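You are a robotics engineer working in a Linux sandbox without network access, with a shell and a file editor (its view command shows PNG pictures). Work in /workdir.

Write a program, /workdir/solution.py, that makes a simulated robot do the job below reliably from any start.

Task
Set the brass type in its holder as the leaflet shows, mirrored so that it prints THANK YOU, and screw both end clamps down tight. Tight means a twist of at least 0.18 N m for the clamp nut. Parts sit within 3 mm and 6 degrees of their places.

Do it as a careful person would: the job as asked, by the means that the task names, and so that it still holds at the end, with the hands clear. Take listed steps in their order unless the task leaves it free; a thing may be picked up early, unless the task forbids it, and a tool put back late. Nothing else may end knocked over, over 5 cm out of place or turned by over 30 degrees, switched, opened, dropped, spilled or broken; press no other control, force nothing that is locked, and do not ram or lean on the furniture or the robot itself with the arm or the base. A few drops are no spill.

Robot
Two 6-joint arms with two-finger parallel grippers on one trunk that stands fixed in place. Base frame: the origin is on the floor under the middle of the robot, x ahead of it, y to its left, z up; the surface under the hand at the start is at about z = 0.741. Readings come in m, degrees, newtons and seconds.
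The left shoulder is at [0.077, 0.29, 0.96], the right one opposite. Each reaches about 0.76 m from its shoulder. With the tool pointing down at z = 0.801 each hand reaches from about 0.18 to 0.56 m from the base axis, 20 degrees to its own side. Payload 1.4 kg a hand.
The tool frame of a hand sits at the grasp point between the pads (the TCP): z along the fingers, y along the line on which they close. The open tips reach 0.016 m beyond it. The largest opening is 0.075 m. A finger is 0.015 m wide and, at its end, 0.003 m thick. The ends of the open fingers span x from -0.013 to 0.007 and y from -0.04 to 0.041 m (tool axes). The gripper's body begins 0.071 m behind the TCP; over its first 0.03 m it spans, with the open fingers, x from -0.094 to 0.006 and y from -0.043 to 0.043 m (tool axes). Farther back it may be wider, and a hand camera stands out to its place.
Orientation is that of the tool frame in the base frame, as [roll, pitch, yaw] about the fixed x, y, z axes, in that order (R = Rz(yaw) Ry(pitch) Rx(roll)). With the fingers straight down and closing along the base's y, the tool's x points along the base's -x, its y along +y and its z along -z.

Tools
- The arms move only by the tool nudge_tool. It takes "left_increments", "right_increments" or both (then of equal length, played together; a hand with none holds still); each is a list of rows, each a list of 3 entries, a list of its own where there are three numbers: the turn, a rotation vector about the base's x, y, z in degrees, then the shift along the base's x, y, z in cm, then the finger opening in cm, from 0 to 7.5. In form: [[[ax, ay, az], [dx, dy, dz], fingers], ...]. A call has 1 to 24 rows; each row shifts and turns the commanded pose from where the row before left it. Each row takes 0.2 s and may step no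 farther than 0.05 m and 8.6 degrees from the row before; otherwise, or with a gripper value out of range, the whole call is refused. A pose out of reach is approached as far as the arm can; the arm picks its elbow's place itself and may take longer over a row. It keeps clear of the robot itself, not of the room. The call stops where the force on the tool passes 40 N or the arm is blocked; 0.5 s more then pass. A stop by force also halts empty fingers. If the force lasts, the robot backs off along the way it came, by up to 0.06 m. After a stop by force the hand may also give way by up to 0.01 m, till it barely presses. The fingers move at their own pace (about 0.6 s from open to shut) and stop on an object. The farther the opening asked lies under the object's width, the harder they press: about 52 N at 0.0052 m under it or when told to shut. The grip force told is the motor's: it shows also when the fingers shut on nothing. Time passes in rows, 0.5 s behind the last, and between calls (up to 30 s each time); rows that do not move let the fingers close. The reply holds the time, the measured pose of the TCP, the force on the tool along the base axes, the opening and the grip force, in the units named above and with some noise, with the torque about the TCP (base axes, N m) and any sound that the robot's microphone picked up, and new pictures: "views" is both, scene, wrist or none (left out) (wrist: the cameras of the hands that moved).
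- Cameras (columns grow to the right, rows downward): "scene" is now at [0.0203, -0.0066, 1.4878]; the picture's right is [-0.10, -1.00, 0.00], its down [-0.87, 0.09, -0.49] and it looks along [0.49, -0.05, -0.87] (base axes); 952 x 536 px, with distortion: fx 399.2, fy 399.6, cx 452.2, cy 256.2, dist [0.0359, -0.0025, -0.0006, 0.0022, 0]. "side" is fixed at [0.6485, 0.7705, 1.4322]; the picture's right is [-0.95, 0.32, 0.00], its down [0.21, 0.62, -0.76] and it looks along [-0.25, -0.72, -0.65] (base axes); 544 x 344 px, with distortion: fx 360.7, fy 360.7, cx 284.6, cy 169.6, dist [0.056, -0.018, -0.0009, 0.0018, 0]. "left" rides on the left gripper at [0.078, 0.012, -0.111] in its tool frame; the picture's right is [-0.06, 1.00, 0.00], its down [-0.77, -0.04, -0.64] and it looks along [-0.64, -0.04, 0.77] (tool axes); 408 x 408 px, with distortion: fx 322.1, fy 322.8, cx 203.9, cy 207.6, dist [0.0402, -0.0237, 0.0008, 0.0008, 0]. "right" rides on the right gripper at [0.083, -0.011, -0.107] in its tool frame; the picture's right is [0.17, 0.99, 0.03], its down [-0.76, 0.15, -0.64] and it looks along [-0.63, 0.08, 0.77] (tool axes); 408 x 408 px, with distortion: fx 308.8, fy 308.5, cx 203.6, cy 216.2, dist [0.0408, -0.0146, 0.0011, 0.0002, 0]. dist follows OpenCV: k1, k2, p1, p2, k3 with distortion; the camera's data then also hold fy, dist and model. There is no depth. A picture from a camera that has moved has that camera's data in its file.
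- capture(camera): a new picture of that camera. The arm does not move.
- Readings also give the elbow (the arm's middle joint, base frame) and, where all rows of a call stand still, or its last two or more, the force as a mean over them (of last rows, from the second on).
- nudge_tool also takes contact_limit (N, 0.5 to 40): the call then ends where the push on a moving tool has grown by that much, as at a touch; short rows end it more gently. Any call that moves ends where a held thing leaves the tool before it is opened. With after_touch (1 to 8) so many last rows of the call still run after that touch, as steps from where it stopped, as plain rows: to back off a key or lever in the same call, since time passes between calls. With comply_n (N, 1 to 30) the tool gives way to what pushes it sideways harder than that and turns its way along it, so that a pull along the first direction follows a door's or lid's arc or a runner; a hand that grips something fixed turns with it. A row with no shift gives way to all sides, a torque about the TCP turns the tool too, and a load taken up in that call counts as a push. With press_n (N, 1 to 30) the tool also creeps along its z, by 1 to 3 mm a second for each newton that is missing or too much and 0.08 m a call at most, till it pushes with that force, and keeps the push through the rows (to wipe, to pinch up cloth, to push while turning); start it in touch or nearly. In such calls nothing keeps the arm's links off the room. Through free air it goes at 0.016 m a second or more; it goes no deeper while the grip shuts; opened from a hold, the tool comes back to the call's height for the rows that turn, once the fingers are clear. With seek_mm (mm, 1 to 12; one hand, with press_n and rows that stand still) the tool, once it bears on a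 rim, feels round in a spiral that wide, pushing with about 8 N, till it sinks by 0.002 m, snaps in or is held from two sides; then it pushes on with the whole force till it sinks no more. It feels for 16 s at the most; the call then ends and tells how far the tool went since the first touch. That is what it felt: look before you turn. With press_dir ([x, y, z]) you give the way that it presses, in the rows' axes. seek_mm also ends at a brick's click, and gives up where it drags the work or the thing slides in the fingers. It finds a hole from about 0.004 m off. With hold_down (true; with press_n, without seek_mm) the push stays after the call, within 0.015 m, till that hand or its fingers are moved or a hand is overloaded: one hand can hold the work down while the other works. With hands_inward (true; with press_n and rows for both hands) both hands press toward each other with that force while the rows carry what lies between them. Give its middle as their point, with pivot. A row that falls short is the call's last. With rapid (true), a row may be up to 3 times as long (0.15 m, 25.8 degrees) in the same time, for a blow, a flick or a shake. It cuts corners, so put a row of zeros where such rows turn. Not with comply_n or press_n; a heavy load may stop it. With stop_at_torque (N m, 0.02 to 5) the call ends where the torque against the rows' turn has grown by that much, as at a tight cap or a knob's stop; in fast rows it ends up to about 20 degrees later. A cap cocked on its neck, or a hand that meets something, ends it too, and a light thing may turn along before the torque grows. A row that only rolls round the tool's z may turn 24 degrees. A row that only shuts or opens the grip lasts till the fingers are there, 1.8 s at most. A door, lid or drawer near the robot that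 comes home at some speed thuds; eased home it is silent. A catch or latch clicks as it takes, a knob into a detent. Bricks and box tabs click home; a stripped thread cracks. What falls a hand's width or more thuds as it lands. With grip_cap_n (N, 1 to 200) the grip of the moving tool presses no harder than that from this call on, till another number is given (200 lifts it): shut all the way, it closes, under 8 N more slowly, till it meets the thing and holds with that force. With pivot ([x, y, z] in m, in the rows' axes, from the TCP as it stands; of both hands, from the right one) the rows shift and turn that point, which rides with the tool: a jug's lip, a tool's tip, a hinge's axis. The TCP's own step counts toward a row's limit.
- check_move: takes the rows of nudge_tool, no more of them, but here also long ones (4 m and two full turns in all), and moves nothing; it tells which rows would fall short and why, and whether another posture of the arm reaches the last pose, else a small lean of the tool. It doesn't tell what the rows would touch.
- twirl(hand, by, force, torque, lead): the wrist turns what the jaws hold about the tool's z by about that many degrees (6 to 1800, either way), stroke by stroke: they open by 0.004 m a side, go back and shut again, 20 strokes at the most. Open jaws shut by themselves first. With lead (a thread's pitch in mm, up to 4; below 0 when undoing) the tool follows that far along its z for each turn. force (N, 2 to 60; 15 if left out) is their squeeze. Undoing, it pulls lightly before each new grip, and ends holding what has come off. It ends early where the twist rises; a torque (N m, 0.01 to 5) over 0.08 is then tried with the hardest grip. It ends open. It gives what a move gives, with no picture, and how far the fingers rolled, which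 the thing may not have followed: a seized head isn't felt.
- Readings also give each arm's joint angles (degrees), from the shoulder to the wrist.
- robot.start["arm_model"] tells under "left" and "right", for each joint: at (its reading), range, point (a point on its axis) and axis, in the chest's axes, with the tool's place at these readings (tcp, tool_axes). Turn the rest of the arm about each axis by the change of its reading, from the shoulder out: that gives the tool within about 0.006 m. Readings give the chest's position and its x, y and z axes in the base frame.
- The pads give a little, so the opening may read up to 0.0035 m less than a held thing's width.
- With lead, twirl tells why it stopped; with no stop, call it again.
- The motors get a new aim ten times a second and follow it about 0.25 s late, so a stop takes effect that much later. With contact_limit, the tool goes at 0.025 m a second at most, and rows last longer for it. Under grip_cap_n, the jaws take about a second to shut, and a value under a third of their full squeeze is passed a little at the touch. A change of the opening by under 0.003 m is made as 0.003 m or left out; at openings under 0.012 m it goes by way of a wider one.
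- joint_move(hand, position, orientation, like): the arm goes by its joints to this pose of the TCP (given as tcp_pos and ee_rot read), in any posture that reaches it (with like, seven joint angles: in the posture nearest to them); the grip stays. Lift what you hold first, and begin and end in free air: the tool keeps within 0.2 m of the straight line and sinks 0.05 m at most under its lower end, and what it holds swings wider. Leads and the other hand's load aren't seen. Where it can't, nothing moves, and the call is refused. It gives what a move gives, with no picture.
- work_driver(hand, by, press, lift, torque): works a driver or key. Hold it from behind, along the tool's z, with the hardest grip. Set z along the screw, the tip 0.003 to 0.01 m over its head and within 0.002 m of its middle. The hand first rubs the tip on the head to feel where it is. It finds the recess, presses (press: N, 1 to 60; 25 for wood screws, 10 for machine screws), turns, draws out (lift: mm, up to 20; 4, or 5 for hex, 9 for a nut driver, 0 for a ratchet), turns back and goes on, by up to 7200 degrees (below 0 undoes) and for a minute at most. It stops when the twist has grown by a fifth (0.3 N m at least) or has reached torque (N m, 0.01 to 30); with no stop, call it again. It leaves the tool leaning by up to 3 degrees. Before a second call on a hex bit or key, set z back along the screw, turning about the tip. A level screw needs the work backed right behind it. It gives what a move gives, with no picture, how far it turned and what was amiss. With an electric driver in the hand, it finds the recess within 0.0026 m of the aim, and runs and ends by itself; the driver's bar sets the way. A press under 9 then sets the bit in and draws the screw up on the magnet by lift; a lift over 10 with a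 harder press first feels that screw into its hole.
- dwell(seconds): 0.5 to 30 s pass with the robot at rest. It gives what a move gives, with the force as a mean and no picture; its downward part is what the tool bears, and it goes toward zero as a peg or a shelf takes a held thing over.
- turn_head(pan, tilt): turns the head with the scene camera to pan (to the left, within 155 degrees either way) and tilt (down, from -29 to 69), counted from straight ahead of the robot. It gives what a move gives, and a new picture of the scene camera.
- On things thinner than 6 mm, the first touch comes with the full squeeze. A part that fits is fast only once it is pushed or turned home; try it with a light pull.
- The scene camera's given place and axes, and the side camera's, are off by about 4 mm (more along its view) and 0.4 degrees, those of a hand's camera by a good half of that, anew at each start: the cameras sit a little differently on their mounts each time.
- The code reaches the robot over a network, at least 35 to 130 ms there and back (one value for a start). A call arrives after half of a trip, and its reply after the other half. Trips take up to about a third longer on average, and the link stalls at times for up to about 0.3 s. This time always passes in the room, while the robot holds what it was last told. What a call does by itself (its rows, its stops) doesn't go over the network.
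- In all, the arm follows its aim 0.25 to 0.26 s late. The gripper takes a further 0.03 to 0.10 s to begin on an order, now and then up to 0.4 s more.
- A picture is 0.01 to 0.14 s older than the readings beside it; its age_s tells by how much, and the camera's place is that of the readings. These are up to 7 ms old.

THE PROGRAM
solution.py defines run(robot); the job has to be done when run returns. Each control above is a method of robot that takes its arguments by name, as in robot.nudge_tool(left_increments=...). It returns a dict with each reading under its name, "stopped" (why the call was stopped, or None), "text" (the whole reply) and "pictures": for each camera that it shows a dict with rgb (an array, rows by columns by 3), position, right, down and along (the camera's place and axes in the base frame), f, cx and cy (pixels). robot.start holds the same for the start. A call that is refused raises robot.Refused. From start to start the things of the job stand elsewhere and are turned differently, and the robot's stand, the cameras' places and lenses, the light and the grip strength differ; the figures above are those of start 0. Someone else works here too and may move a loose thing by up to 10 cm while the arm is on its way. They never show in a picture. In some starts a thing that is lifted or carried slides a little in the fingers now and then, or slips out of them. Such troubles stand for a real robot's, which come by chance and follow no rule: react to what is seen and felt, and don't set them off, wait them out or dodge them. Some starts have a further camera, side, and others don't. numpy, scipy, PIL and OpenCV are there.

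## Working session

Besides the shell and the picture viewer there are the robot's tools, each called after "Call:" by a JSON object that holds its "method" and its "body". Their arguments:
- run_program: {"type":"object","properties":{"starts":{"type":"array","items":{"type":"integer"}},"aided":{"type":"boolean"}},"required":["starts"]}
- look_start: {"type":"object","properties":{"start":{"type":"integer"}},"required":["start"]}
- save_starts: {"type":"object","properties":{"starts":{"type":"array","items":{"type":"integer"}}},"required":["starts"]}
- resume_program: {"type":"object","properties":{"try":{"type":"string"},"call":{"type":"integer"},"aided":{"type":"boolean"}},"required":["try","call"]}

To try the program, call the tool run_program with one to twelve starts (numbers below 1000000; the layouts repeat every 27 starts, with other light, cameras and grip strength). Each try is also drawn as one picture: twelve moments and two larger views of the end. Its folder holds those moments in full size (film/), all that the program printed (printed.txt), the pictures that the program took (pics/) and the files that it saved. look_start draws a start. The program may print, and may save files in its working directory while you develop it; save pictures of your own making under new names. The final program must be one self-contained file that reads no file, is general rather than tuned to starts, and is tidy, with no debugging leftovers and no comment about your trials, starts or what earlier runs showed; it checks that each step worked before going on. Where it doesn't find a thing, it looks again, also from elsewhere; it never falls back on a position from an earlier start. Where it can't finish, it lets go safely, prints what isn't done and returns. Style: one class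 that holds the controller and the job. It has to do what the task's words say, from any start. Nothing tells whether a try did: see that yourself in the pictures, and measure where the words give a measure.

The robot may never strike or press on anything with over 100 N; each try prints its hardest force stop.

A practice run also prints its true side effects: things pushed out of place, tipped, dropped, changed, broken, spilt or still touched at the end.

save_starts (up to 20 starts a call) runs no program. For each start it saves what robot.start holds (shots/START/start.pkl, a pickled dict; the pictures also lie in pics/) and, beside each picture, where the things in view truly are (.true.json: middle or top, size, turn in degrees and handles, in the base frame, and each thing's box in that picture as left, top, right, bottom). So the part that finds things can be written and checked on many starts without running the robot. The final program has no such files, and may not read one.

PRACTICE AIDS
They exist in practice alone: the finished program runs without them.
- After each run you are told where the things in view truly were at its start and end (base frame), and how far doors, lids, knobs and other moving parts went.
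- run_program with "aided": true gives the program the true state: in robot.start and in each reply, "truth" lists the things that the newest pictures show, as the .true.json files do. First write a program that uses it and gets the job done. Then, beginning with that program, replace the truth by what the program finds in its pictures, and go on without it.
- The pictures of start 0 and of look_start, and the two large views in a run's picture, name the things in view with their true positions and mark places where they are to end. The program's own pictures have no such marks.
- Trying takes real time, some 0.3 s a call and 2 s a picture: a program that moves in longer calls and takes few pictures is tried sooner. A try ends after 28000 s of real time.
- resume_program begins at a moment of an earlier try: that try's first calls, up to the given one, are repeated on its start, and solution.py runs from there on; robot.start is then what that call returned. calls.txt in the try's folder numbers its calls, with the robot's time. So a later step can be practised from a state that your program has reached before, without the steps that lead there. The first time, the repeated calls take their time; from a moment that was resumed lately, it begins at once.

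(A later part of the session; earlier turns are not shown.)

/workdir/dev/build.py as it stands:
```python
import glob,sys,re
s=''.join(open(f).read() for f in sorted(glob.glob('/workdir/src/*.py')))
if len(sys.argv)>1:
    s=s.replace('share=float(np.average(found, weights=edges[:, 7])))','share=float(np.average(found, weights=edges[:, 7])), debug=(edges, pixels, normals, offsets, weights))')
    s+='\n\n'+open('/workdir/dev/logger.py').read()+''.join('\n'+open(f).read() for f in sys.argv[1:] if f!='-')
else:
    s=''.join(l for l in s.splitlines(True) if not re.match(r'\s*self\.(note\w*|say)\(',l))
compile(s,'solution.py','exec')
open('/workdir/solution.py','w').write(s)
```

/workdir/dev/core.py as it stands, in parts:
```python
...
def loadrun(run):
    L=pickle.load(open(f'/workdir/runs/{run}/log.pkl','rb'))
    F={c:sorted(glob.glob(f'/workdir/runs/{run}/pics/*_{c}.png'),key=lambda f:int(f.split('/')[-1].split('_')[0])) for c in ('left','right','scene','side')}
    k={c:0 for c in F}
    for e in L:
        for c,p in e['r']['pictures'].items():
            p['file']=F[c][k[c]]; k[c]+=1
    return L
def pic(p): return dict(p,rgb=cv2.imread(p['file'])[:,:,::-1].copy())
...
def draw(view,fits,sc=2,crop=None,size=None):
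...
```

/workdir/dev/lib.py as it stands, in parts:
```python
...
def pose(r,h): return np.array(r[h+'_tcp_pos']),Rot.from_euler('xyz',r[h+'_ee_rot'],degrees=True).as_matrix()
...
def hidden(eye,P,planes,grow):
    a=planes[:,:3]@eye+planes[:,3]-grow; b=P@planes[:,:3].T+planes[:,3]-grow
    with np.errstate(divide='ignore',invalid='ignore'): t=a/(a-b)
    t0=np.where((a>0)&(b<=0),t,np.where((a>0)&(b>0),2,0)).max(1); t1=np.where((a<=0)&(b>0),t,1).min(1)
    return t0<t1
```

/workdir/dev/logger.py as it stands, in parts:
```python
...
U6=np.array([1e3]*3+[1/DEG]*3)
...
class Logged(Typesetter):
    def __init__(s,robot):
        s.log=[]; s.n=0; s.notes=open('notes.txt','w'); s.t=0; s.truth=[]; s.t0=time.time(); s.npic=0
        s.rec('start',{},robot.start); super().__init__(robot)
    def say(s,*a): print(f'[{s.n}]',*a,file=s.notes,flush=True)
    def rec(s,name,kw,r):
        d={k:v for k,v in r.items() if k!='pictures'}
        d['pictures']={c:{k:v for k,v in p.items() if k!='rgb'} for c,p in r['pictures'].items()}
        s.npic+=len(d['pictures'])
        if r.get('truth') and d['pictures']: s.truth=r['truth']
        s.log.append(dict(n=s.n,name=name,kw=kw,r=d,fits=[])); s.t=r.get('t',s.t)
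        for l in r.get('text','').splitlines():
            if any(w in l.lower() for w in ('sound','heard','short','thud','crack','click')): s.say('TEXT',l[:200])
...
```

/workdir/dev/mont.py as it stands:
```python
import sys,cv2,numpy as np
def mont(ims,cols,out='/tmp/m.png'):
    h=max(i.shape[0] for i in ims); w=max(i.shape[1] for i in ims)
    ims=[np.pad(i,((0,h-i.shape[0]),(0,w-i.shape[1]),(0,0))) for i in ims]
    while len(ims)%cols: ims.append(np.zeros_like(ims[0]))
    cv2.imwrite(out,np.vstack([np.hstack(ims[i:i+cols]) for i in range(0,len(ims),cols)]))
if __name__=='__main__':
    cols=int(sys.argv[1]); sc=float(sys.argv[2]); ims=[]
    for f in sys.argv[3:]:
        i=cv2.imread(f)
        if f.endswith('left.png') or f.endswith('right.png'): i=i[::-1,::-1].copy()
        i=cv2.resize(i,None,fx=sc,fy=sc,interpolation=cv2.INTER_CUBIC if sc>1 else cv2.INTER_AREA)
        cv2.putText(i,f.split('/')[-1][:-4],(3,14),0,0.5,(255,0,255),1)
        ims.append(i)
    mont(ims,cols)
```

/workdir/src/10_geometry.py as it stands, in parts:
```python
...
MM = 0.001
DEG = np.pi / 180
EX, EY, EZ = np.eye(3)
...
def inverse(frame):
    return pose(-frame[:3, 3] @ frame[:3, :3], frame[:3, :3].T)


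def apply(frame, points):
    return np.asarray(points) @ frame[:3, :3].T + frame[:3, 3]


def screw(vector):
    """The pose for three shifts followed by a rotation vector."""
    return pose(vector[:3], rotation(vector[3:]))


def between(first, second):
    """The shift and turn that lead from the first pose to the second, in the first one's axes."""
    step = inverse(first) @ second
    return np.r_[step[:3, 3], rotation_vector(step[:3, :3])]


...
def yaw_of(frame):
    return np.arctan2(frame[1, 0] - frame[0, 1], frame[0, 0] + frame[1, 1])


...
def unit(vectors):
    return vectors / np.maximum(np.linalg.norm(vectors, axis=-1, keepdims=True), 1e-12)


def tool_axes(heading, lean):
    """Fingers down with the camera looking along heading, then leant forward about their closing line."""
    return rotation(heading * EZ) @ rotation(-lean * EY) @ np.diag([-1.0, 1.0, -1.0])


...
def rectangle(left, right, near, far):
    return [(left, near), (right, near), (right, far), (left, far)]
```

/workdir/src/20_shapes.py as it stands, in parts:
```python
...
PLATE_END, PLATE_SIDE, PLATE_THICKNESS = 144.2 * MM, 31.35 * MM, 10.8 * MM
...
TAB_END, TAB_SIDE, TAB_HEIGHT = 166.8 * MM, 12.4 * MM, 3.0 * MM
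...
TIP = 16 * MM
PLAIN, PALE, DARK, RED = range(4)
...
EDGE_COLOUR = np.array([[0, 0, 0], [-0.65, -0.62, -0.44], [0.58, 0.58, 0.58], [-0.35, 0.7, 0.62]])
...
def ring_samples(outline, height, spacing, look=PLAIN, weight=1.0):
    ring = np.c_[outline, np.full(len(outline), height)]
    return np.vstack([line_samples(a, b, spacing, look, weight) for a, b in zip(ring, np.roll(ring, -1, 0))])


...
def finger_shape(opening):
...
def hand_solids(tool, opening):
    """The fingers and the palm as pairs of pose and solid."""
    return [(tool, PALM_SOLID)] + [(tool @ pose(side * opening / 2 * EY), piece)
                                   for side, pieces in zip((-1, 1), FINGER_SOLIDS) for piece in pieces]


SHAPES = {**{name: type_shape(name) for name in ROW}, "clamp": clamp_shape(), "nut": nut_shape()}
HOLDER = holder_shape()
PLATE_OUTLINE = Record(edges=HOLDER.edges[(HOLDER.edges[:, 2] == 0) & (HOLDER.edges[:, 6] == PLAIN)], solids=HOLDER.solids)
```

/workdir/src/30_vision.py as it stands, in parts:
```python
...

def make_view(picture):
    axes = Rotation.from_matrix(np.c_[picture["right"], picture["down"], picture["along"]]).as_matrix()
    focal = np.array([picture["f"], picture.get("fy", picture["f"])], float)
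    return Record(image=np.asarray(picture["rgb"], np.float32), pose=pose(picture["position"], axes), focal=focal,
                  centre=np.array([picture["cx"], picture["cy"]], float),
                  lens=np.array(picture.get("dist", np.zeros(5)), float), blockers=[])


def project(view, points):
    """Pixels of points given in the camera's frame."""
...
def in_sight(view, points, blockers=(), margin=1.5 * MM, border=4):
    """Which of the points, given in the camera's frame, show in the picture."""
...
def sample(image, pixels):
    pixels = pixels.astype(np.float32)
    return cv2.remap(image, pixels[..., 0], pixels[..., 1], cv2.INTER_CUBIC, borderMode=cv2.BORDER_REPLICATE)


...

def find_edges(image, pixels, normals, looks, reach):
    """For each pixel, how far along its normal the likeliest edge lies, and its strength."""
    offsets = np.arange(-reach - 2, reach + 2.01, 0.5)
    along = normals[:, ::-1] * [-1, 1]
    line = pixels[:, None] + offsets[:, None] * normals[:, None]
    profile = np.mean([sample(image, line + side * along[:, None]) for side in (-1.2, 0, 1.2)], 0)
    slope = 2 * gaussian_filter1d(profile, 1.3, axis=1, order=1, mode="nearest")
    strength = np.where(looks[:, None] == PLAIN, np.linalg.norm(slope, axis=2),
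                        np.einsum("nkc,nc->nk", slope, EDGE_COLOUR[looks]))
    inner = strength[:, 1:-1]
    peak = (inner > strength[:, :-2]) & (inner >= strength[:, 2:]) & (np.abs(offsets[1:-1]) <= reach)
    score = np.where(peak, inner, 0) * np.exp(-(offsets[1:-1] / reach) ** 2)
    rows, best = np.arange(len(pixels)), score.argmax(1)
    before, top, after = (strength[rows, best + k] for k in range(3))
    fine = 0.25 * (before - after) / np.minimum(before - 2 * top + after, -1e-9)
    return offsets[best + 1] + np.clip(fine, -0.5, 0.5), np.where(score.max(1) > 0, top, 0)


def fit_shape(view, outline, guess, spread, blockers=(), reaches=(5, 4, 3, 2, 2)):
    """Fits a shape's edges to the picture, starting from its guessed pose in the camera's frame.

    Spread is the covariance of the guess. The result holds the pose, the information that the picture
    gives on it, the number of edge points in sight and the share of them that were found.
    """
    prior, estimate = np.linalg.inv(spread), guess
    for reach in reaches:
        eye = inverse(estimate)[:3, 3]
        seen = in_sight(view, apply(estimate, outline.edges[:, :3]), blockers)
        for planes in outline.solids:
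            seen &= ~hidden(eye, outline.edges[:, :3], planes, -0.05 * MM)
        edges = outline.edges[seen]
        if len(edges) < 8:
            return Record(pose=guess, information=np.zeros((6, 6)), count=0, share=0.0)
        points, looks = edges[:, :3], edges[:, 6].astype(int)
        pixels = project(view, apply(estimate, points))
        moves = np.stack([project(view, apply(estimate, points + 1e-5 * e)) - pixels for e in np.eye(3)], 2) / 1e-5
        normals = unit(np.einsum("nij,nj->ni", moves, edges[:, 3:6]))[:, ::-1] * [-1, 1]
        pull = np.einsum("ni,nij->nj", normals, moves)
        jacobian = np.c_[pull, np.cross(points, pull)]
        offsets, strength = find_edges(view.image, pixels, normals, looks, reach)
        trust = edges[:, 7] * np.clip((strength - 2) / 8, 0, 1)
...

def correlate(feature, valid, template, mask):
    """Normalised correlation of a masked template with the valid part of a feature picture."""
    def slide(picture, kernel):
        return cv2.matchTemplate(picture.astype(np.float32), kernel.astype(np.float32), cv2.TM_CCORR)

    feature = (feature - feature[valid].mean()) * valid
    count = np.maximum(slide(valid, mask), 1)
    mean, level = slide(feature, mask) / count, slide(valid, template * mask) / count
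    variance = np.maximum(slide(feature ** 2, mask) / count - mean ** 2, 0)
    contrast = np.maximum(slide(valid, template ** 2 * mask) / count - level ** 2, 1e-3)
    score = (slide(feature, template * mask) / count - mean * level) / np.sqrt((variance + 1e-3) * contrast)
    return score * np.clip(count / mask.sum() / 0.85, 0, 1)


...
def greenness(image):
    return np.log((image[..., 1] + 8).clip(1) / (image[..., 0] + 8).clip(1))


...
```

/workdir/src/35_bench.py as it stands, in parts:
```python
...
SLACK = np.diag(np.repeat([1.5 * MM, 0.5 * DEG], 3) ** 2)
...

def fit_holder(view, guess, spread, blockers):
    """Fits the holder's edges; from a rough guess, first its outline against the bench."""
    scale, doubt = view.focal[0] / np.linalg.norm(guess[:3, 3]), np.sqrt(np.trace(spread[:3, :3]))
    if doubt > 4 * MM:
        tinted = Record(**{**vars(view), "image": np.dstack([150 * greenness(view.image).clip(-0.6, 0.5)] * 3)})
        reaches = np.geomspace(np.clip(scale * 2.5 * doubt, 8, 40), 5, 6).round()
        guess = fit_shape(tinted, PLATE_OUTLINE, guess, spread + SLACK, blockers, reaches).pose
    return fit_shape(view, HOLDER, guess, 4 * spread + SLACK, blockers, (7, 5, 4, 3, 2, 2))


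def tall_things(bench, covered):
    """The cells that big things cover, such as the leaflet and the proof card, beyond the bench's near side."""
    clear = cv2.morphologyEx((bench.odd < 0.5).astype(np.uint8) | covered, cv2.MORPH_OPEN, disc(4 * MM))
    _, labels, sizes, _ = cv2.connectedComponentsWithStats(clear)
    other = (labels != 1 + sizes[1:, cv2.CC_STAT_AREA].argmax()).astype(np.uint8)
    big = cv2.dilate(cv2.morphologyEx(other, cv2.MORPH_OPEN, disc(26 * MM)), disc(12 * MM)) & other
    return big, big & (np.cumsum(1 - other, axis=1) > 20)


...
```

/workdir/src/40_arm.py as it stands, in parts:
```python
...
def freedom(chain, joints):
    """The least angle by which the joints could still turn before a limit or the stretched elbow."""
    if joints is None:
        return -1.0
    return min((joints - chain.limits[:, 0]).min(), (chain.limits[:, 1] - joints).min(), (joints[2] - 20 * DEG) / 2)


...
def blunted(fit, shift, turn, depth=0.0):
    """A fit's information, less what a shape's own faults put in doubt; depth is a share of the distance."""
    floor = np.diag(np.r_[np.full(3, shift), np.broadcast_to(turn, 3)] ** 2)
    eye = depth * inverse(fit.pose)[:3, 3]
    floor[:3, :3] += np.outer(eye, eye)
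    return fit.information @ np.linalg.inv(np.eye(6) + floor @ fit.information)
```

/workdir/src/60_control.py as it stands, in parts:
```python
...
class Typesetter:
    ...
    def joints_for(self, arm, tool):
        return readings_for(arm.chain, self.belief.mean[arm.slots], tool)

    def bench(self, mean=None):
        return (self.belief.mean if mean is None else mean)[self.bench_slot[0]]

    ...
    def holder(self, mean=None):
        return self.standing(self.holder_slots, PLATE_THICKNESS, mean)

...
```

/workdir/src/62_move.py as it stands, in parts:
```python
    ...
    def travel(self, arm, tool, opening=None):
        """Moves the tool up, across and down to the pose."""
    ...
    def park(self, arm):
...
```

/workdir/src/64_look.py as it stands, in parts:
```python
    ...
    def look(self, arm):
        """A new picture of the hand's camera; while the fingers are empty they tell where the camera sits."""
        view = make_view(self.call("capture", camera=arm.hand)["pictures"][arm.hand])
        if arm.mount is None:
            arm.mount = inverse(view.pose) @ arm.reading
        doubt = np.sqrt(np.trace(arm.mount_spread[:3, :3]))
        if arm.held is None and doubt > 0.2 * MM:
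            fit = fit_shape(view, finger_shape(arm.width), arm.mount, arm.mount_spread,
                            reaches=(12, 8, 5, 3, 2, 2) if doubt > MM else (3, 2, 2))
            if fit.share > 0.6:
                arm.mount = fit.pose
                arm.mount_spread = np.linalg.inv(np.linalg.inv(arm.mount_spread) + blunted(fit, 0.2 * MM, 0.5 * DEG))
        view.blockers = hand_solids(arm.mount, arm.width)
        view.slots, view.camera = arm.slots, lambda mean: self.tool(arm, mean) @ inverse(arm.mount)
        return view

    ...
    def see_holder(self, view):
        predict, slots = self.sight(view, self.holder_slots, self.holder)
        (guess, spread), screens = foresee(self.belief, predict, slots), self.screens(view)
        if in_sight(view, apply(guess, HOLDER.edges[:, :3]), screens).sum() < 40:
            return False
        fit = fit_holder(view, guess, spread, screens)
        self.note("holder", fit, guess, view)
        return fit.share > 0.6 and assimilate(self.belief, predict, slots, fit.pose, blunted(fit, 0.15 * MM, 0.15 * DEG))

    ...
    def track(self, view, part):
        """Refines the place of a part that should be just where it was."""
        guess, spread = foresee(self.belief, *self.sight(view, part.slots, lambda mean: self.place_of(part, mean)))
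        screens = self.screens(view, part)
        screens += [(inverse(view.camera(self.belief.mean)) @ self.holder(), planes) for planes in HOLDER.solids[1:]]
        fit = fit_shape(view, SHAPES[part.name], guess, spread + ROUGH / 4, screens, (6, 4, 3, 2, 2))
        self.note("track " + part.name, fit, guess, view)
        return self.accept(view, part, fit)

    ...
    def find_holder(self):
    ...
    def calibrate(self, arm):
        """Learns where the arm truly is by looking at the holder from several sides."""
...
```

```bash
cd /workdir && grep -v "fit recog" runs/011_start12/notes.txt | cut -c1-170 | sed -E 's/([0-9]+\.[0-9])[0-9]{3,}/\1/g'; grep PART runs/011_start0/notes.txt | sed -E 's/([0-9]+\.[0-9])[0-9]{3,}/\1/g'; ls runs/011_start12 runs/011_start12/pics | tr '\n' ' '
```

```text
[3]     fit holder 0.91 248 [-0.8 -0.2 -3.5  1.1 -0.2  1. ]
[3] holder [543.8  21.8 747.8] -95.4
[6]     fit holder 0.83 246 [18.1  6.5 13.1  3.3 -2.3 -0.3]
[8]     fit holder 0.97 103 [ 1.3 -1.6 -0.3 -0.8 -0.3 -0.1]
[10]     fit holder 0.90 179 [ 2.1  1.1  1.  -0.1 -0.3 -0.3]
[15]     fit holder 0.89 220 [12.2 -3.2 -7.9 -4.4 -0.6 -2.6]
[17]     fit holder 0.97 86 [-1.2  0.9  1.8  0.1  0.1 -0.1]
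[19]     fit holder 0.97 167 [-1.1  0.4 -1.  -0.4  0.2  0.1]
[24]    recognise [386.   0.] [('A', 1.07, 0.93)]
[28]     fit holder 0.74 175 [ 0.7  0.4 -2.4 -4.5 -0.  -0.1]
[28]    recognise [466.  -2.] [('T', 0.98, 0.92)]
[30]     fit holder 0.83 64 [ 0.1 -5.7  4.1 -0.1  0.1  0.3]
[30]    recognise [ 556. -168.] [('K', 0.99, 0.95)]
[32]    recognise [ 394. -210.] [('nut', 0.74, 1.0)]
[34]    recognise [ 514. -306.] [('O', 1.0, 0.95), ('O', 1.0, 0.79)]
[36]    recognise [ 504. -374.] [('clamp', 0.91, 1.0)]
[38]    recognise [ 708. -578.] []
[42]    recognise [706.  20.] [('H', 0.93, 0.74)]
[44]     fit holder 0.71 104 [ 0.6 -2.2  1.  -0.1 -0.3  0.3]
[44]    recognise [432.  68.] [('clamp', 0.94, 0.93)]
[46]    recognise [646. 146.] [('heart', 1.03, 0.81)]
[48]    recognise [652. 282.] [('N', 0.99, 0.82)]
[50]    recognise [602. 298.] [('U', 1.06, 0.85)]
[52]     fit holder 0.61 55 [ 2.  -0.4 -4.5 -0.7  0.2 -0.2]
[52]    recognise [420. 298.] [('Y', 1.07, 0.86)]
[54]    recognise [488. 372.] [('nut', 0.85, 1.0)]
[54] PART A 384.0 -0.6 737.2 -122.9
[54] PART T 466.1 -1.1 737.2 126.9
[54] PART K 554.1 -161.3 737.2 -80.7
[54] PART nut 390.9 -213.2 737.2 2.6e-05
[54] PART O 510.2 -299.2 737.2 127.2
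[54] PART clamp 504.8 -393.7 737.2 84.8
[54] PART None 708.0 -578.0 737.2 0.0
[54] PART H 708.9 22.3 737.2 133.3
[54] PART clamp 453.4 83.0 737.2 -150.7
[54] PART heart 655.7 144.3 737.2 -130.3
[54] PART N 656.2 284.4 737.2 104.5
[54] PART U 606.6 299.7 737.2 -171.3
[54] PART Y 419.8 299.1 737.2 110.6
[54] PART nut 485.8 374.3 737.2 -0.0
[56] [14.   0.3  6.2  0.3 -0.7  0.3  1.6  0.4  2.3  1.1  0.1 -0.  -0.  -0.   0.  -0.   0. ] [[ 4.6  8.3  2.5  4.5  3.7  3.7]
 [-4.5 -8.1 -5.1 -0.8 -4.  -3.1]]
[56] [-12.3  -2.3   1.9   0.2   0.3   1.1  -1.    1.7  -4.9   1.8  -1.6  -0.   -0.    0.   -0.   -0.    0. ] [[ 4.1  7.6  1.   3.6  3.5  2.3]
 [-4.  -7.2 -5.4 -2.  -4.2 -2.9]]
[50] PART O 536.3 -14.2 743.6 172.7
[50] PART H 339.1 -51.0 743.6 71.6
[50] PART clamp 336.8 -97.1 743.6 -19.9
[50] PART Y 614.6 -141.0 743.6 -156.7
[50] PART K 257.5 -158.1 743.6 57.2
[50] PART nut 576.5 -200.1 743.6 -8.0e-06
[50] PART N 452.2 -305.7 743.6 43.4
[50] PART nut 334.7 75.8 743.6 2.4e-05
[50] PART heart 607.4 135.3 743.6 -130.1
[50] PART A 355.2 161.9 743.6 86.6
[50] PART clamp 308.3 184.2 743.6 -150.9
[50] PART T 440.1 247.0 743.6 -103.5
[50] PART U 464.9 359.2 743.6 -119.5
runs/011_start12: calls.txt chart22.png chart3.png film film.png log.pkl notes.txt pics printed.txt solution.py  runs/011_start12/pics: 000_left.json 000_left.png 000_right.json 000_right.png 000_scene.json 000_scene.png 000_side.json 000_side.png 003_scene.json 003_scene.png 004_left.json 004_left.png 006_left.json 006_left.png 009_left.json 009_left.png 011_left.json 011_left.png 015_right.json 015_right.png 018_right.json 018_right.png 020_right.json 020_right.png 023_right.json 023_right.png 027_scene.json 027_scene.png 030_left.json 030_left.png 035_right.json 035_right.png 038_right.json 038_right.png 040_right.json 040_right.png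 043_right.json 043_right.png 045_right.json 045_right.png 048_right.json 048_right.png 053_left.json 053_left.png 055_left.json 055_left.png 058_left.json 058_left.png 060_left.json 060_left.png 062_left.json 062_left.png 065_left.json 065_left.png 067_left.json 067_left.png 
```

```bash
cd /workdir/dev && cat > show.py <<'E'
# show.py run cols scale n1 n2 ... [crop=r]
from core import *
run,cols,sc=sys.argv[1],int(sys.argv[2]),float(sys.argv[3]); L=loadrun(run); ims=[]
crop=[int(a[5:]) for a in sys.argv if a.startswith('crop=')]; plain='plain' in sys.argv
ns=[]
for a in sys.argv[4:]:
    if a[0].isdigit(): ns+=[int(a)] if '-' not in a else [n for n in range(int(a.split('-')[0]),min(len(L),int(a.split('-')[1])+1)) if L[n]['r']['pictures']]
for n in ns:
    e=L[n]
    for h,p in e['r']['pictures'].items():
        i=cv2.resize(cv2.imread(p['file']),None,fx=sc,fy=sc,interpolation=cv2.INTER_CUBIC if sc>1 else cv2.INTER_AREA)
        for f in [] if plain else e['fits']:
            for u,k in zip(f['px'],f['w']): cv2.circle(i,tuple(np.round(((u+.5)*sc-.5)*16).astype(int)),10,(255,0,255) if k>.4 else (255,255,0),-1,cv2.LINE_AA,4)
        if h!='scene':
            if crop and 'mount' in e:
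                u=((project(make_view(pic(p)),apply(e['mount'][h],TIP*EZ))+.5)*sc).astype(int); r=int(crop[0]*sc); i=np.pad(i,((r,r),(r,r),(0,0)))[u[1]:u[1]+2*r,u[0]:u[0]+2*r]
            i=i[::-1,::-1].copy()
        cv2.putText(i,f"{n} "+' '.join(f"{f['tag'].split()[-1]}:{f['share']:.2f}" for f in e['fits']),(3,14),0,.45,(0,255,255),1); ims.append(i)
mont(ims,cols)
E
python3 show.py 011_start12 3 1.1 6 8 28 30 44 52
```

```text
(no output)
```

View /tmp/m.png

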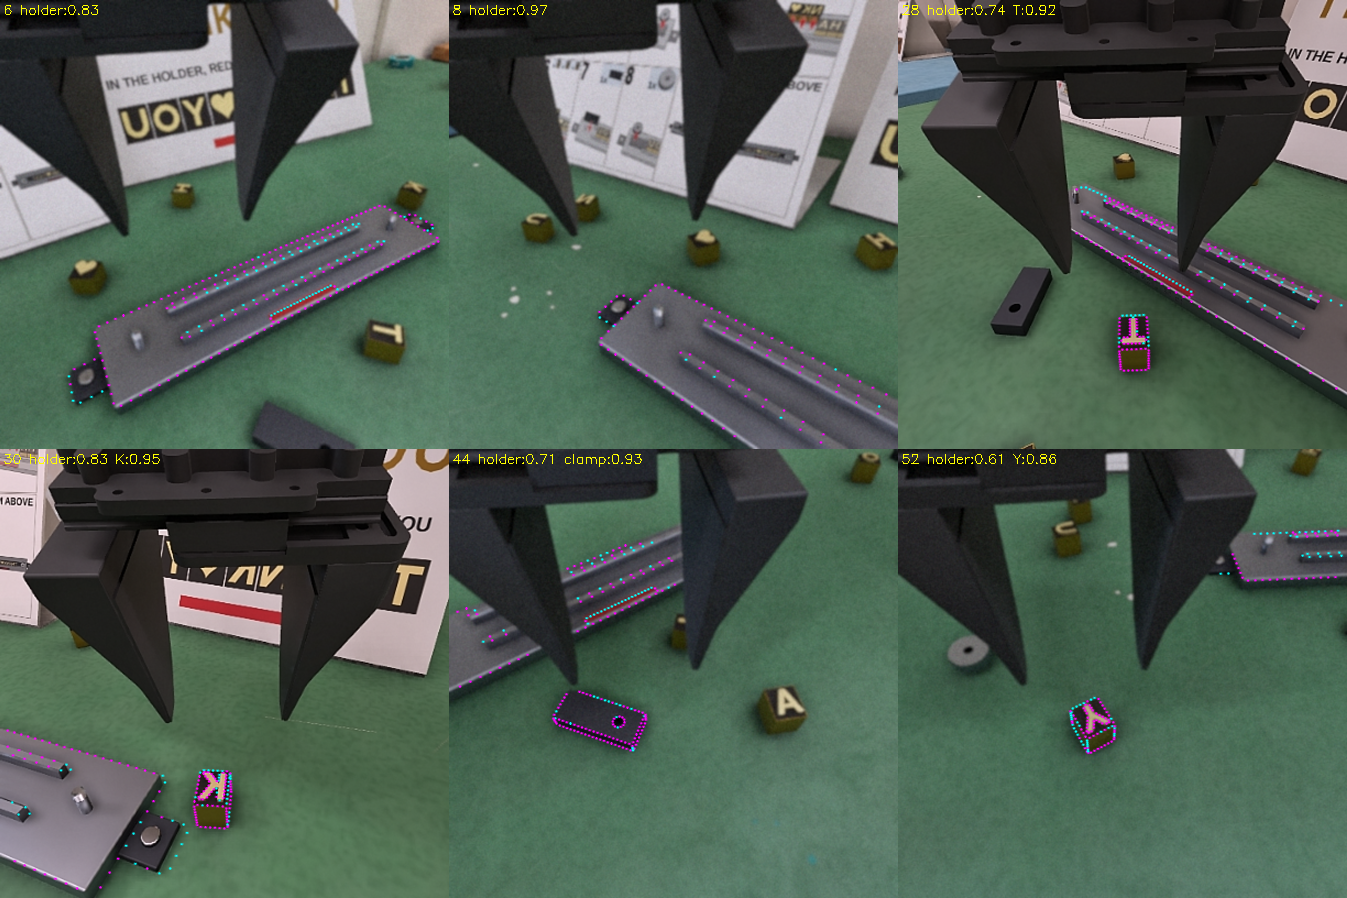

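```bash
cd /workdir && python3 - <<'E'
s=open('src/30_vision.py').read()
a=s.index('def find_edges'); b=s.index('def correlate')
s=s[:a]+'''def find_edges(image, pixels, normals, looks, reach):
    """For each pixel, how far along its normal the likeliest edges lie, and how far each is to be trusted."""
    offsets = np.arange(-reach - 2, reach + 2.01, 0.5)
    along = normals[:, ::-1] * [-1, 1]
    line = pixels[:, None] + offsets[:, None] * normals[:, None]
    profile = np.mean([sample(image, line + side * along[:, None]) for side in (-1.2, 0, 1.2)], 0)
    slope = 2 * gaussian_filter1d(profile, 1.3, axis=1, order=1, mode="nearest")
    strength = np.where(looks[:, None] == PLAIN, np.linalg.norm(slope, axis=2),
                        np.einsum("nkc,nc->nk", slope, EDGE_COLOUR[looks]))
    inner = strength[:, 1:-1]
    peaks = inner * (inner > strength[:, :-2]) * (inner >= strength[:, 2:]) * (np.abs(offsets[1:-1]) <= reach)
    rows, best = np.arange(len(pixels))[:, None], np.argsort(-peaks, axis=1)[:, :int(1 + reach / 2)]
    before, top, after = (strength[rows, best + k] for k in range(3))
    fine = 0.25 * (before - after) / np.minimum(before - 2 * top + after, -1e-9)
    return offsets[best + 1] + np.clip(fine, -0.5, 0.5), np.clip((peaks[rows, best] - 2) / 8, 0, 1)


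def align(jacobian, offsets, trust, steps, prior, astray, blur):
    """Draws each trial step on to the edges nearest to it; gives the best step, its misses and its weights."""
    for scale in (*np.geomspace(blur, 0.8, 6), None):
        misses = offsets - (steps @ jacobian.T)[..., None]
        weights = trust / (1 + (misses / (scale or 1.0)) ** 2) ** 2
        nearest = weights.argmax(2)[..., None]
        misses, weights = (np.take_along_axis(values, nearest, 2)[..., 0] for values in (misses, weights))
        if scale:
            pull = (weights[..., None] * jacobian).transpose(0, 2, 1) / (0.7 * scale) ** 2
            steps = steps + np.linalg.solve(pull @ jacobian + prior,
                                            pull @ misses[..., None] - prior @ (astray + steps)[..., None])[..., 0]
    best = np.argmax(weights.sum(1) - 0.3 * np.einsum("si,ij,sj->s", astray + steps, prior, astray + steps))
    return steps[best], misses[best], weights[best]


def fit_shape(view, outline, guess, spread, blockers=()):
    """Fits a shape's edges to the picture, starting from poses around its guessed one in the camera's frame.

    Spread is the covariance of the guess. The result holds the pose, the information that the picture
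    gives on it, the number of edge points in sight and the share of them that were found.
    """
    prior, estimate = np.linalg.inv(spread), guess
    for reach in (None, 4, 2.5):
        eye = inverse(estimate)[:3, 3]
        seen = in_sight(view, apply(estimate, outline.edges[:, :3]), blockers)
        for planes in outline.solids:
            seen &= ~hidden(eye, outline.edges[:, :3], planes, -0.05 * MM)
        edges = outline.edges[seen]
        if len(edges) < 8:
            return Record(pose=guess, information=np.zeros((6, 6)), count=0, share=0.0)
        points, looks = edges[:, :3], edges[:, 6].astype(int)
        pixels = project(view, apply(estimate, points))
        moves = np.stack([project(view, apply(estimate, points + 1e-5 * e)) - pixels for e in np.eye(3)], 2) / 1e-5
        normals = unit(np.einsum("nij,nj->ni", moves, edges[:, 3:6]))[:, ::-1] * [-1, 1]
        pull = np.einsum("ni,nij->nj", normals, moves)
        jacobian, steps = np.c_[pull, np.cross(points, pull)], np.zeros((1, 6))
        if reach is None:
            steps = SCATTER @ np.linalg.cholesky(spread).T
            reach = np.clip(round(3 * np.percentile(np.std(steps @ jacobian.T, 0), 80)), 4, 40)
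        offsets, trust = find_edges(view.image, pixels, normals, looks, reach)
        if (looks == PALE).any():
            found = pixels[:, None] + offsets[..., None] * normals[:, None]
            gaps = np.linalg.norm(found[:, :, None] - pixels[looks == PALE], axis=3).min(2)
            trust = np.where((looks[:, None] == PALE) | (gaps > 2.5) | (len(steps) > 1), trust, trust.clip(0, 0.15))
        step, misses, weights = align(jacobian, offsets, trust * edges[:, 7:], steps, prior, between(guess, estimate),
                                      max(reach / 4, 1.2))
        estimate = estimate @ screw(step)
    found = (np.abs(misses) < 0.9) & (weights > 0.04 * edges[:, 7])
    return Record(pose=estimate, information=(jacobian * weights[:, None]).T @ jacobian / 0.6 ** 2, count=len(edges),
                  share=float(np.average(found, weights=edges[:, 7])))


'''+s[b:]
s=s.replace('''def make_view(''','''SCATTER = np.random.default_rng(0).normal(size=(60, 6)) * np.linspace(0, 1.5, 60)[:, None] ** 0.5


def make_view(''')
open('src/30_vision.py','w').write(s)
s=open('src/35_bench.py').read()
a=s.index('def fit_holder'); b=s.index('def tall_things')
s=s[:a]+'''def fit_holder(view, guess, spread, blockers):
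    """Fits the holder's edges; from a rough guess, first its outline against the bench."""
    if np.trace(spread[:3, :3]) > (4 * MM) ** 2:
        tinted = Record(**{**vars(view), "image": np.dstack([100 * greenness(view.image).clip(-0.6, 0.5)] * 3)})
        tinted.image = cv2.GaussianBlur(tinted.image, None, 1.0)
        rough = fit_shape(tinted, PLATE_OUTLINE, guess, spread + SLACK, blockers)
        guess, spread = rough.pose, np.linalg.inv(np.linalg.inv(spread + SLACK) + blunted(rough, 3 * MM, 3 * DEG))
    return fit_shape(view, HOLDER, guess, 2 * spread + SLACK, blockers)


'''+s[b:]
open('src/35_bench.py','w').write(s)
s=open('src/64_look.py').read()
s=s.replace('''            fit = fit_shape(view, finger_shape(arm.width), arm.mount, arm.mount_spread,
                            reaches=(12, 8, 5, 3, 2, 2) if doubt > MM else (3, 2, 2))
''','''            fit = fit_shape(view, finger_shape(arm.width), arm.mount, arm.mount_spread)
            self.say("    mount", round(fit.share, 2), between(arm.mount, fit.pose) * U6)
''').replace(', screens, (6, 4, 3, 2, 2))',', screens)')
s=s.replace('''        doubt = np.sqrt(np.trace(arm.mount_spread[:3, :3]))
        if arm.held is None and doubt > 0.2 * MM:''','''        if arm.held is None and np.trace(arm.mount_spread[:3, :3]) > (0.2 * MM) ** 2:''')
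open('src/64_look.py','w').write(s)
s=open('dev/logger.py').read()
s=s.replace("s.rec('start',{},robot.start); super().__init__(robot)","""s.rec('start',{},robot.start); super().__init__(robot)
        g=globals(); fs,fh=fit_shape,fit_holder; names={id(v):k for k,v in SHAPES.items()}
        def fs2(view,outline,guess,spread,blockers=()):
            if id(outline) in names: s.log[-1].setdefault('args',[]).append((names[id(outline)],guess,spread,[*view.blockers,*blockers]))
            return fs(view,outline,guess,spread,blockers)
        def fh2(view,guess,spread,blockers):
            s.log[-1].setdefault('args',[]).append(('holder',guess,spread,[*view.blockers,*blockers])); return fh(view,guess,spread,blockers)
        g['fit_shape'],g['fit_holder']=fs2,fh2""")
s=s.replace("def say(s,*a): print(f'[{s.n}]',*a,","def say(s,*a): print(f'[{s.n}]',*(round(float(x),2) if isinstance(x,(float,np.floating)) else x for x in a),")
open('dev/logger.py','w').write(s)
E
sed -i 's/if k>.4/if k>.2/' dev/show.py
cat > dev/t_refit.py <<'E'
from core import *
for run in sys.argv[1:]:
    L=loadrun(run); first=set()
    for e in L:
        for f in e['fits']:
            (h,p),=e['r']['pictures'].items(); v=make_view(pic(p)); U6=np.array([1e3]*3+[57.3]*3); t=time.time()
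            if h!='scene': v.blockers=hand_solids(e['mount'][h],e['width'][h])
            if f['tag']=='holder':
                sp=np.diag(np.array([1.5,1.5,1.5,.4,.4,.4] if h in first else [10,10,10,4,4,3])/U6)**2; first.add(h)
                g=fit_holder(v,f['guess'],sp,[])
                print(run,e['n'],f"{f['share']:.2f} {g.share:.2f}",g.count,(between(f['guess'],g.pose)*U6).round(1),(between(f['pose'],g.pose)*U6).round(1),f'{time.time()-t:.2f}')
E
cd dev && python3 t_refit.py 011_start12 011_start0
```

```text
011_start12 3 0.91 0.95 248 [-0.8 -0.1 -3.4  1.5 -0.4  0.9] [-0.1  0.1  0.1  0.4 -0.2 -0.1] 0.04
011_start12 6 0.83 0.79 246 [11.2  3.6 16.6  1.9 -2.7 -0.6] [-6.7 -2.7  4.  -1.4 -0.4 -0.3] 0.04
011_start12 8 0.97 0.97 103 [ 1.3 -1.5 -0.5 -0.7 -0.3 -0. ] [-0.   0.1 -0.1  0.   0.   0. ] 0.01
011_start12 10 0.90 0.92 179 [ 2.1  1.1  1.  -0.2 -0.3 -0.3] [-0.   0.  -0.  -0.1 -0.   0. ] 0.01
011_start12 15 0.89 0.94 220 [12.1 -3.2 -7.9 -4.4 -0.6 -2.6] [-0.   0.   0.  -0.1  0.   0. ] 0.03
011_start12 17 0.97 0.97 86 [-1.2  1.   1.8  0.1  0.1 -0.1] [ 0.   0.  -0.1  0.  -0.  -0. ] 0.01
011_start12 19 0.97 0.98 167 [-1.2  0.4 -1.1 -0.4  0.2  0.1] [-0.1  0.  -0.  -0.1  0.  -0. ] 0.01
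011_start12 28 0.74 0.84 173 [ 0.8  0.3  0.2 -0.3  0.2  0.1] [ 0.1 -0.3  2.6  4.2  0.2  0.1] 0.01
011_start12 30 0.83 0.84 67 [-2.7 -4.   0.8  0.4 -0.2  0.2] [-2.8  1.8 -3.2  0.5 -0.2 -0.1] 0.01
011_start12 44 0.71 0.70 105 [ 1.8  1.6 -1.9 -0.9 -0.4 -0.4] [ 1.2  3.8 -2.9 -0.8 -0.1 -0.7] 0.01
011_start12 52 0.61 0.85 53 [-0.4 -2.8  0.1  0.4 -0.1  0.4] [-2.4 -2.4  4.6  1.1 -0.4  0.6] 0.01
011_start0 3 0.95 0.99 248 [-2.8 -3.1  1.7 -0.  -0.2  1.1] [-0.1 -0.1  0.2 -0.2 -0.1 -0.1] 0.03
011_start0 6 1.00 1.00 203 [ 8.5  4.7  4.4  0.8 -2.1  3.3] [ 0.  0. -0.  0. -0. -0.] 0.03
011_start0 8 0.98 0.98 97 [-0.2  0.1  0.6  0.1 -0.  -0. ] [ 0.  -0.   0.1 -0.  -0.  -0. ] 0.01
011_start0 10 0.98 0.98 164 [ 2.9 -0.8  1.5  0.2 -0.2 -0. ] [-0.   0.   0.1  0.   0.  -0. ] 0.01
011_start0 15 0.97 0.99 220 [-9.8 10.9  3.2  2.5 -0.1 -1.5] [ 0.  0. -0. -0.  0. -0.] 0.03
011_start0 17 0.99 0.99 136 [-0.   0.2 -1.9  0.1 -0.3  0. ] [ 0.   0.1 -0.2  0.  -0.1 -0. ] 0.01
011_start0 19 0.98 0.98 174 [-2.7 -0.7  2.7  0.1  0.1  0. ] [ 0.   0.   0.1  0.  -0.   0. ] 0.01
011_start0 26 0.86 0.93 121 [ 0.9 -2.   1.   0.4  0.2  0. ] [-0.   0.1 -0.1  0.   0.  -0. ] 0.01
011_start0 28 0.94 0.95 105 [ 0.1 -0.2 -0.4  0.4  0.1  0. ] [-0.1  0.2 -0.1  0.1  0.1  0. ] 0.01
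011_start0 40 0.77 0.77 89 [-0.2 -2.6  0.6  0.7 -0.   0.1] [ 0.   0.1 -0.   0.1  0.   0. ] 0.01
011_start0 44 0.99 0.99 48 [-1.6 -0.8  0.5  0.  -0.1  0.2] [ 0.  -0.   0.1  0.  -0.1 -0. ] 0.01
```

```bash
cd /workdir && python3 - <<'E'
s=open('src/35_bench.py').read()
s=s.replace('''def fit_holder(''','''def plate_outline(eye):
    """The edges at which the plate stands out against the bench."""
    edges = ring_samples(rectangle(-PLATE_END, PLATE_END, -PLATE_SIDE, PLATE_SIDE), 0, 5 * MM, DARK)
    edges[np.sum((eye - edges[:, :3]) * np.cross(edges[:, 3:6], EZ), 1) > 0, 2] = -PLATE_THICKNESS
    return Record(edges=edges[np.abs(edges[:, 1]) > TAB_SIDE], solids=[])


def fit_holder(''').replace('PLATE_OUTLINE','plate_outline(inverse(guess)[:3, 3])').replace('blunted(rough, 3 * MM, 3 * DEG)','blunted(rough, 1.5 * MM, 1.5 * DEG)')
open('src/35_bench.py','w').write(s)
s=open('src/20_shapes.py').read()
s=''.join(l for l in s.splitlines(True) if not l.startswith('PLATE_OUTLINE'))
open('src/20_shapes.py','w').write(s)
s=open('dev/t_refit.py').read()
s=s.replace("for run in","ims=[]\nfor run in")+"                if g.share<.86: ims.append(draw(v,[g],1.6))\nmont(ims[:4],2)\n"
open('dev/t_refit.py','w').write(s)
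E
sed -i 's/if k>.4/if k>.2/' dev/core.py; cd dev && python3 t_refit.py 011_start12 011_start0 | grep -E " (3|6|15) 0"
```

```text
011_start12 3 0.91 0.95 248 [-0.8  3.6 -5.3 -4.1  0.2  1.4] [ 0.   3.7 -1.8 -5.2  0.4  0.4] 0.03
011_start12 6 0.83 0.82 246 [17.2  9.5 10.   3.1 -3.9 -1.8] [-1.   2.8 -3.3 -0.2 -1.6 -1.4] 0.03
011_start12 15 0.89 0.91 225 [ -3.2   4.  -18.8  -2.1  -1.   -2.9] [-15.8   7.3 -10.2   2.3  -0.4  -0.3] 0.03
011_start0 3 0.95 0.99 248 [-2.7 -3.2  1.8 -0.5 -0.1  1.2] [-0.  -0.2  0.4 -0.7 -0.1 -0. ] 0.03
011_start0 15 0.97 0.99 220 [-9.8 10.9  3.2  2.5 -0.1 -1.5] [-0.   0.  -0.1 -0.   0.   0. ] 0.03
```

View /tmp/m.png

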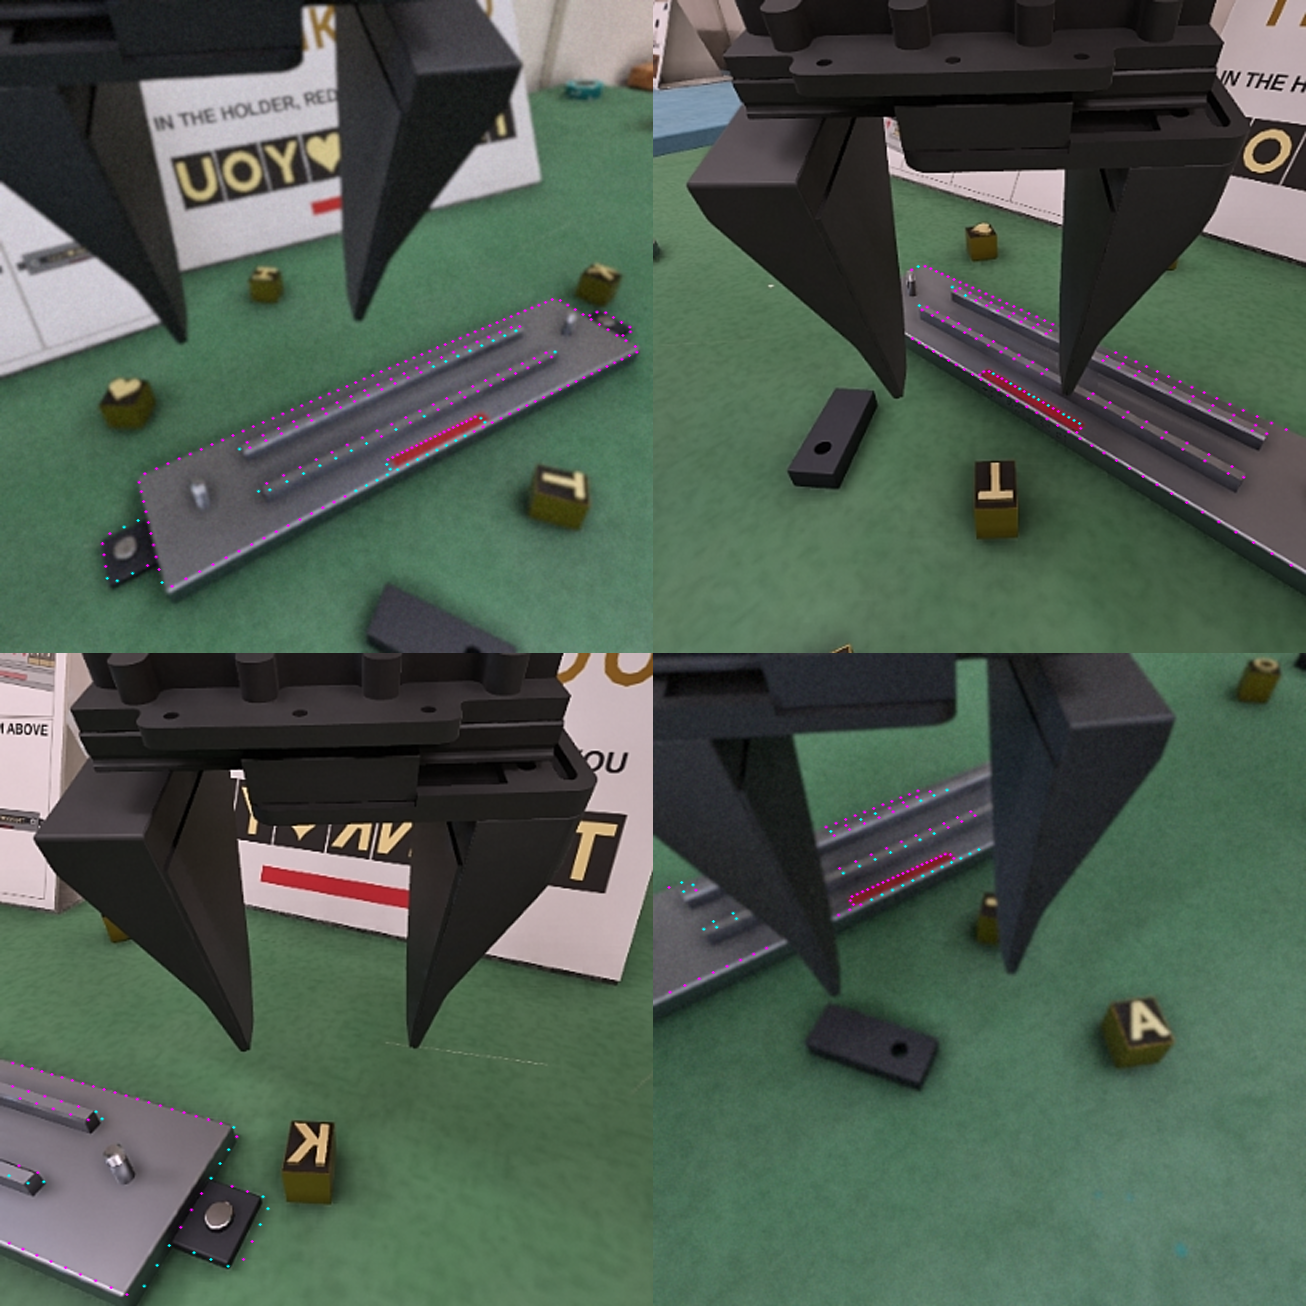

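```bash
cd /workdir && cat > dev/e4.py <<'E'
class Exp(Logged):
    def work(s):
        s.find_holder(); s.say('holder',s.holder()[:3,3]*1e3,yaw_of(s.holder())/DEG)
        for a in s.arms:
            s.calibrate(a)
            for x,z,head in ((.12,.06,0),(.12,.04,0),(.06,.035,0),(0,.035,0),(-.06,.035,0),(-.12,.04,0),(-.12,.06,0),(-.12,.05,90),(-.12,.05,130),(0,.06,90)):
                for lean in (15,25,35,42):
                    T=s.holder()@pose((a.side*x,0,z),tool_axes((head if a.side>0 else 180-head)*DEG,lean*DEG))
                    if freedom(a.chain,s.joints_for(a,T))>8*DEG:
                        s.travel(a,T,35*MM); s.see_holder(s.look(a)); break
        for a in s.arms: s.park(a)
JOB=Exp
E
python3 dev/build.py dev/e4.py
```

```text
(no output)
```

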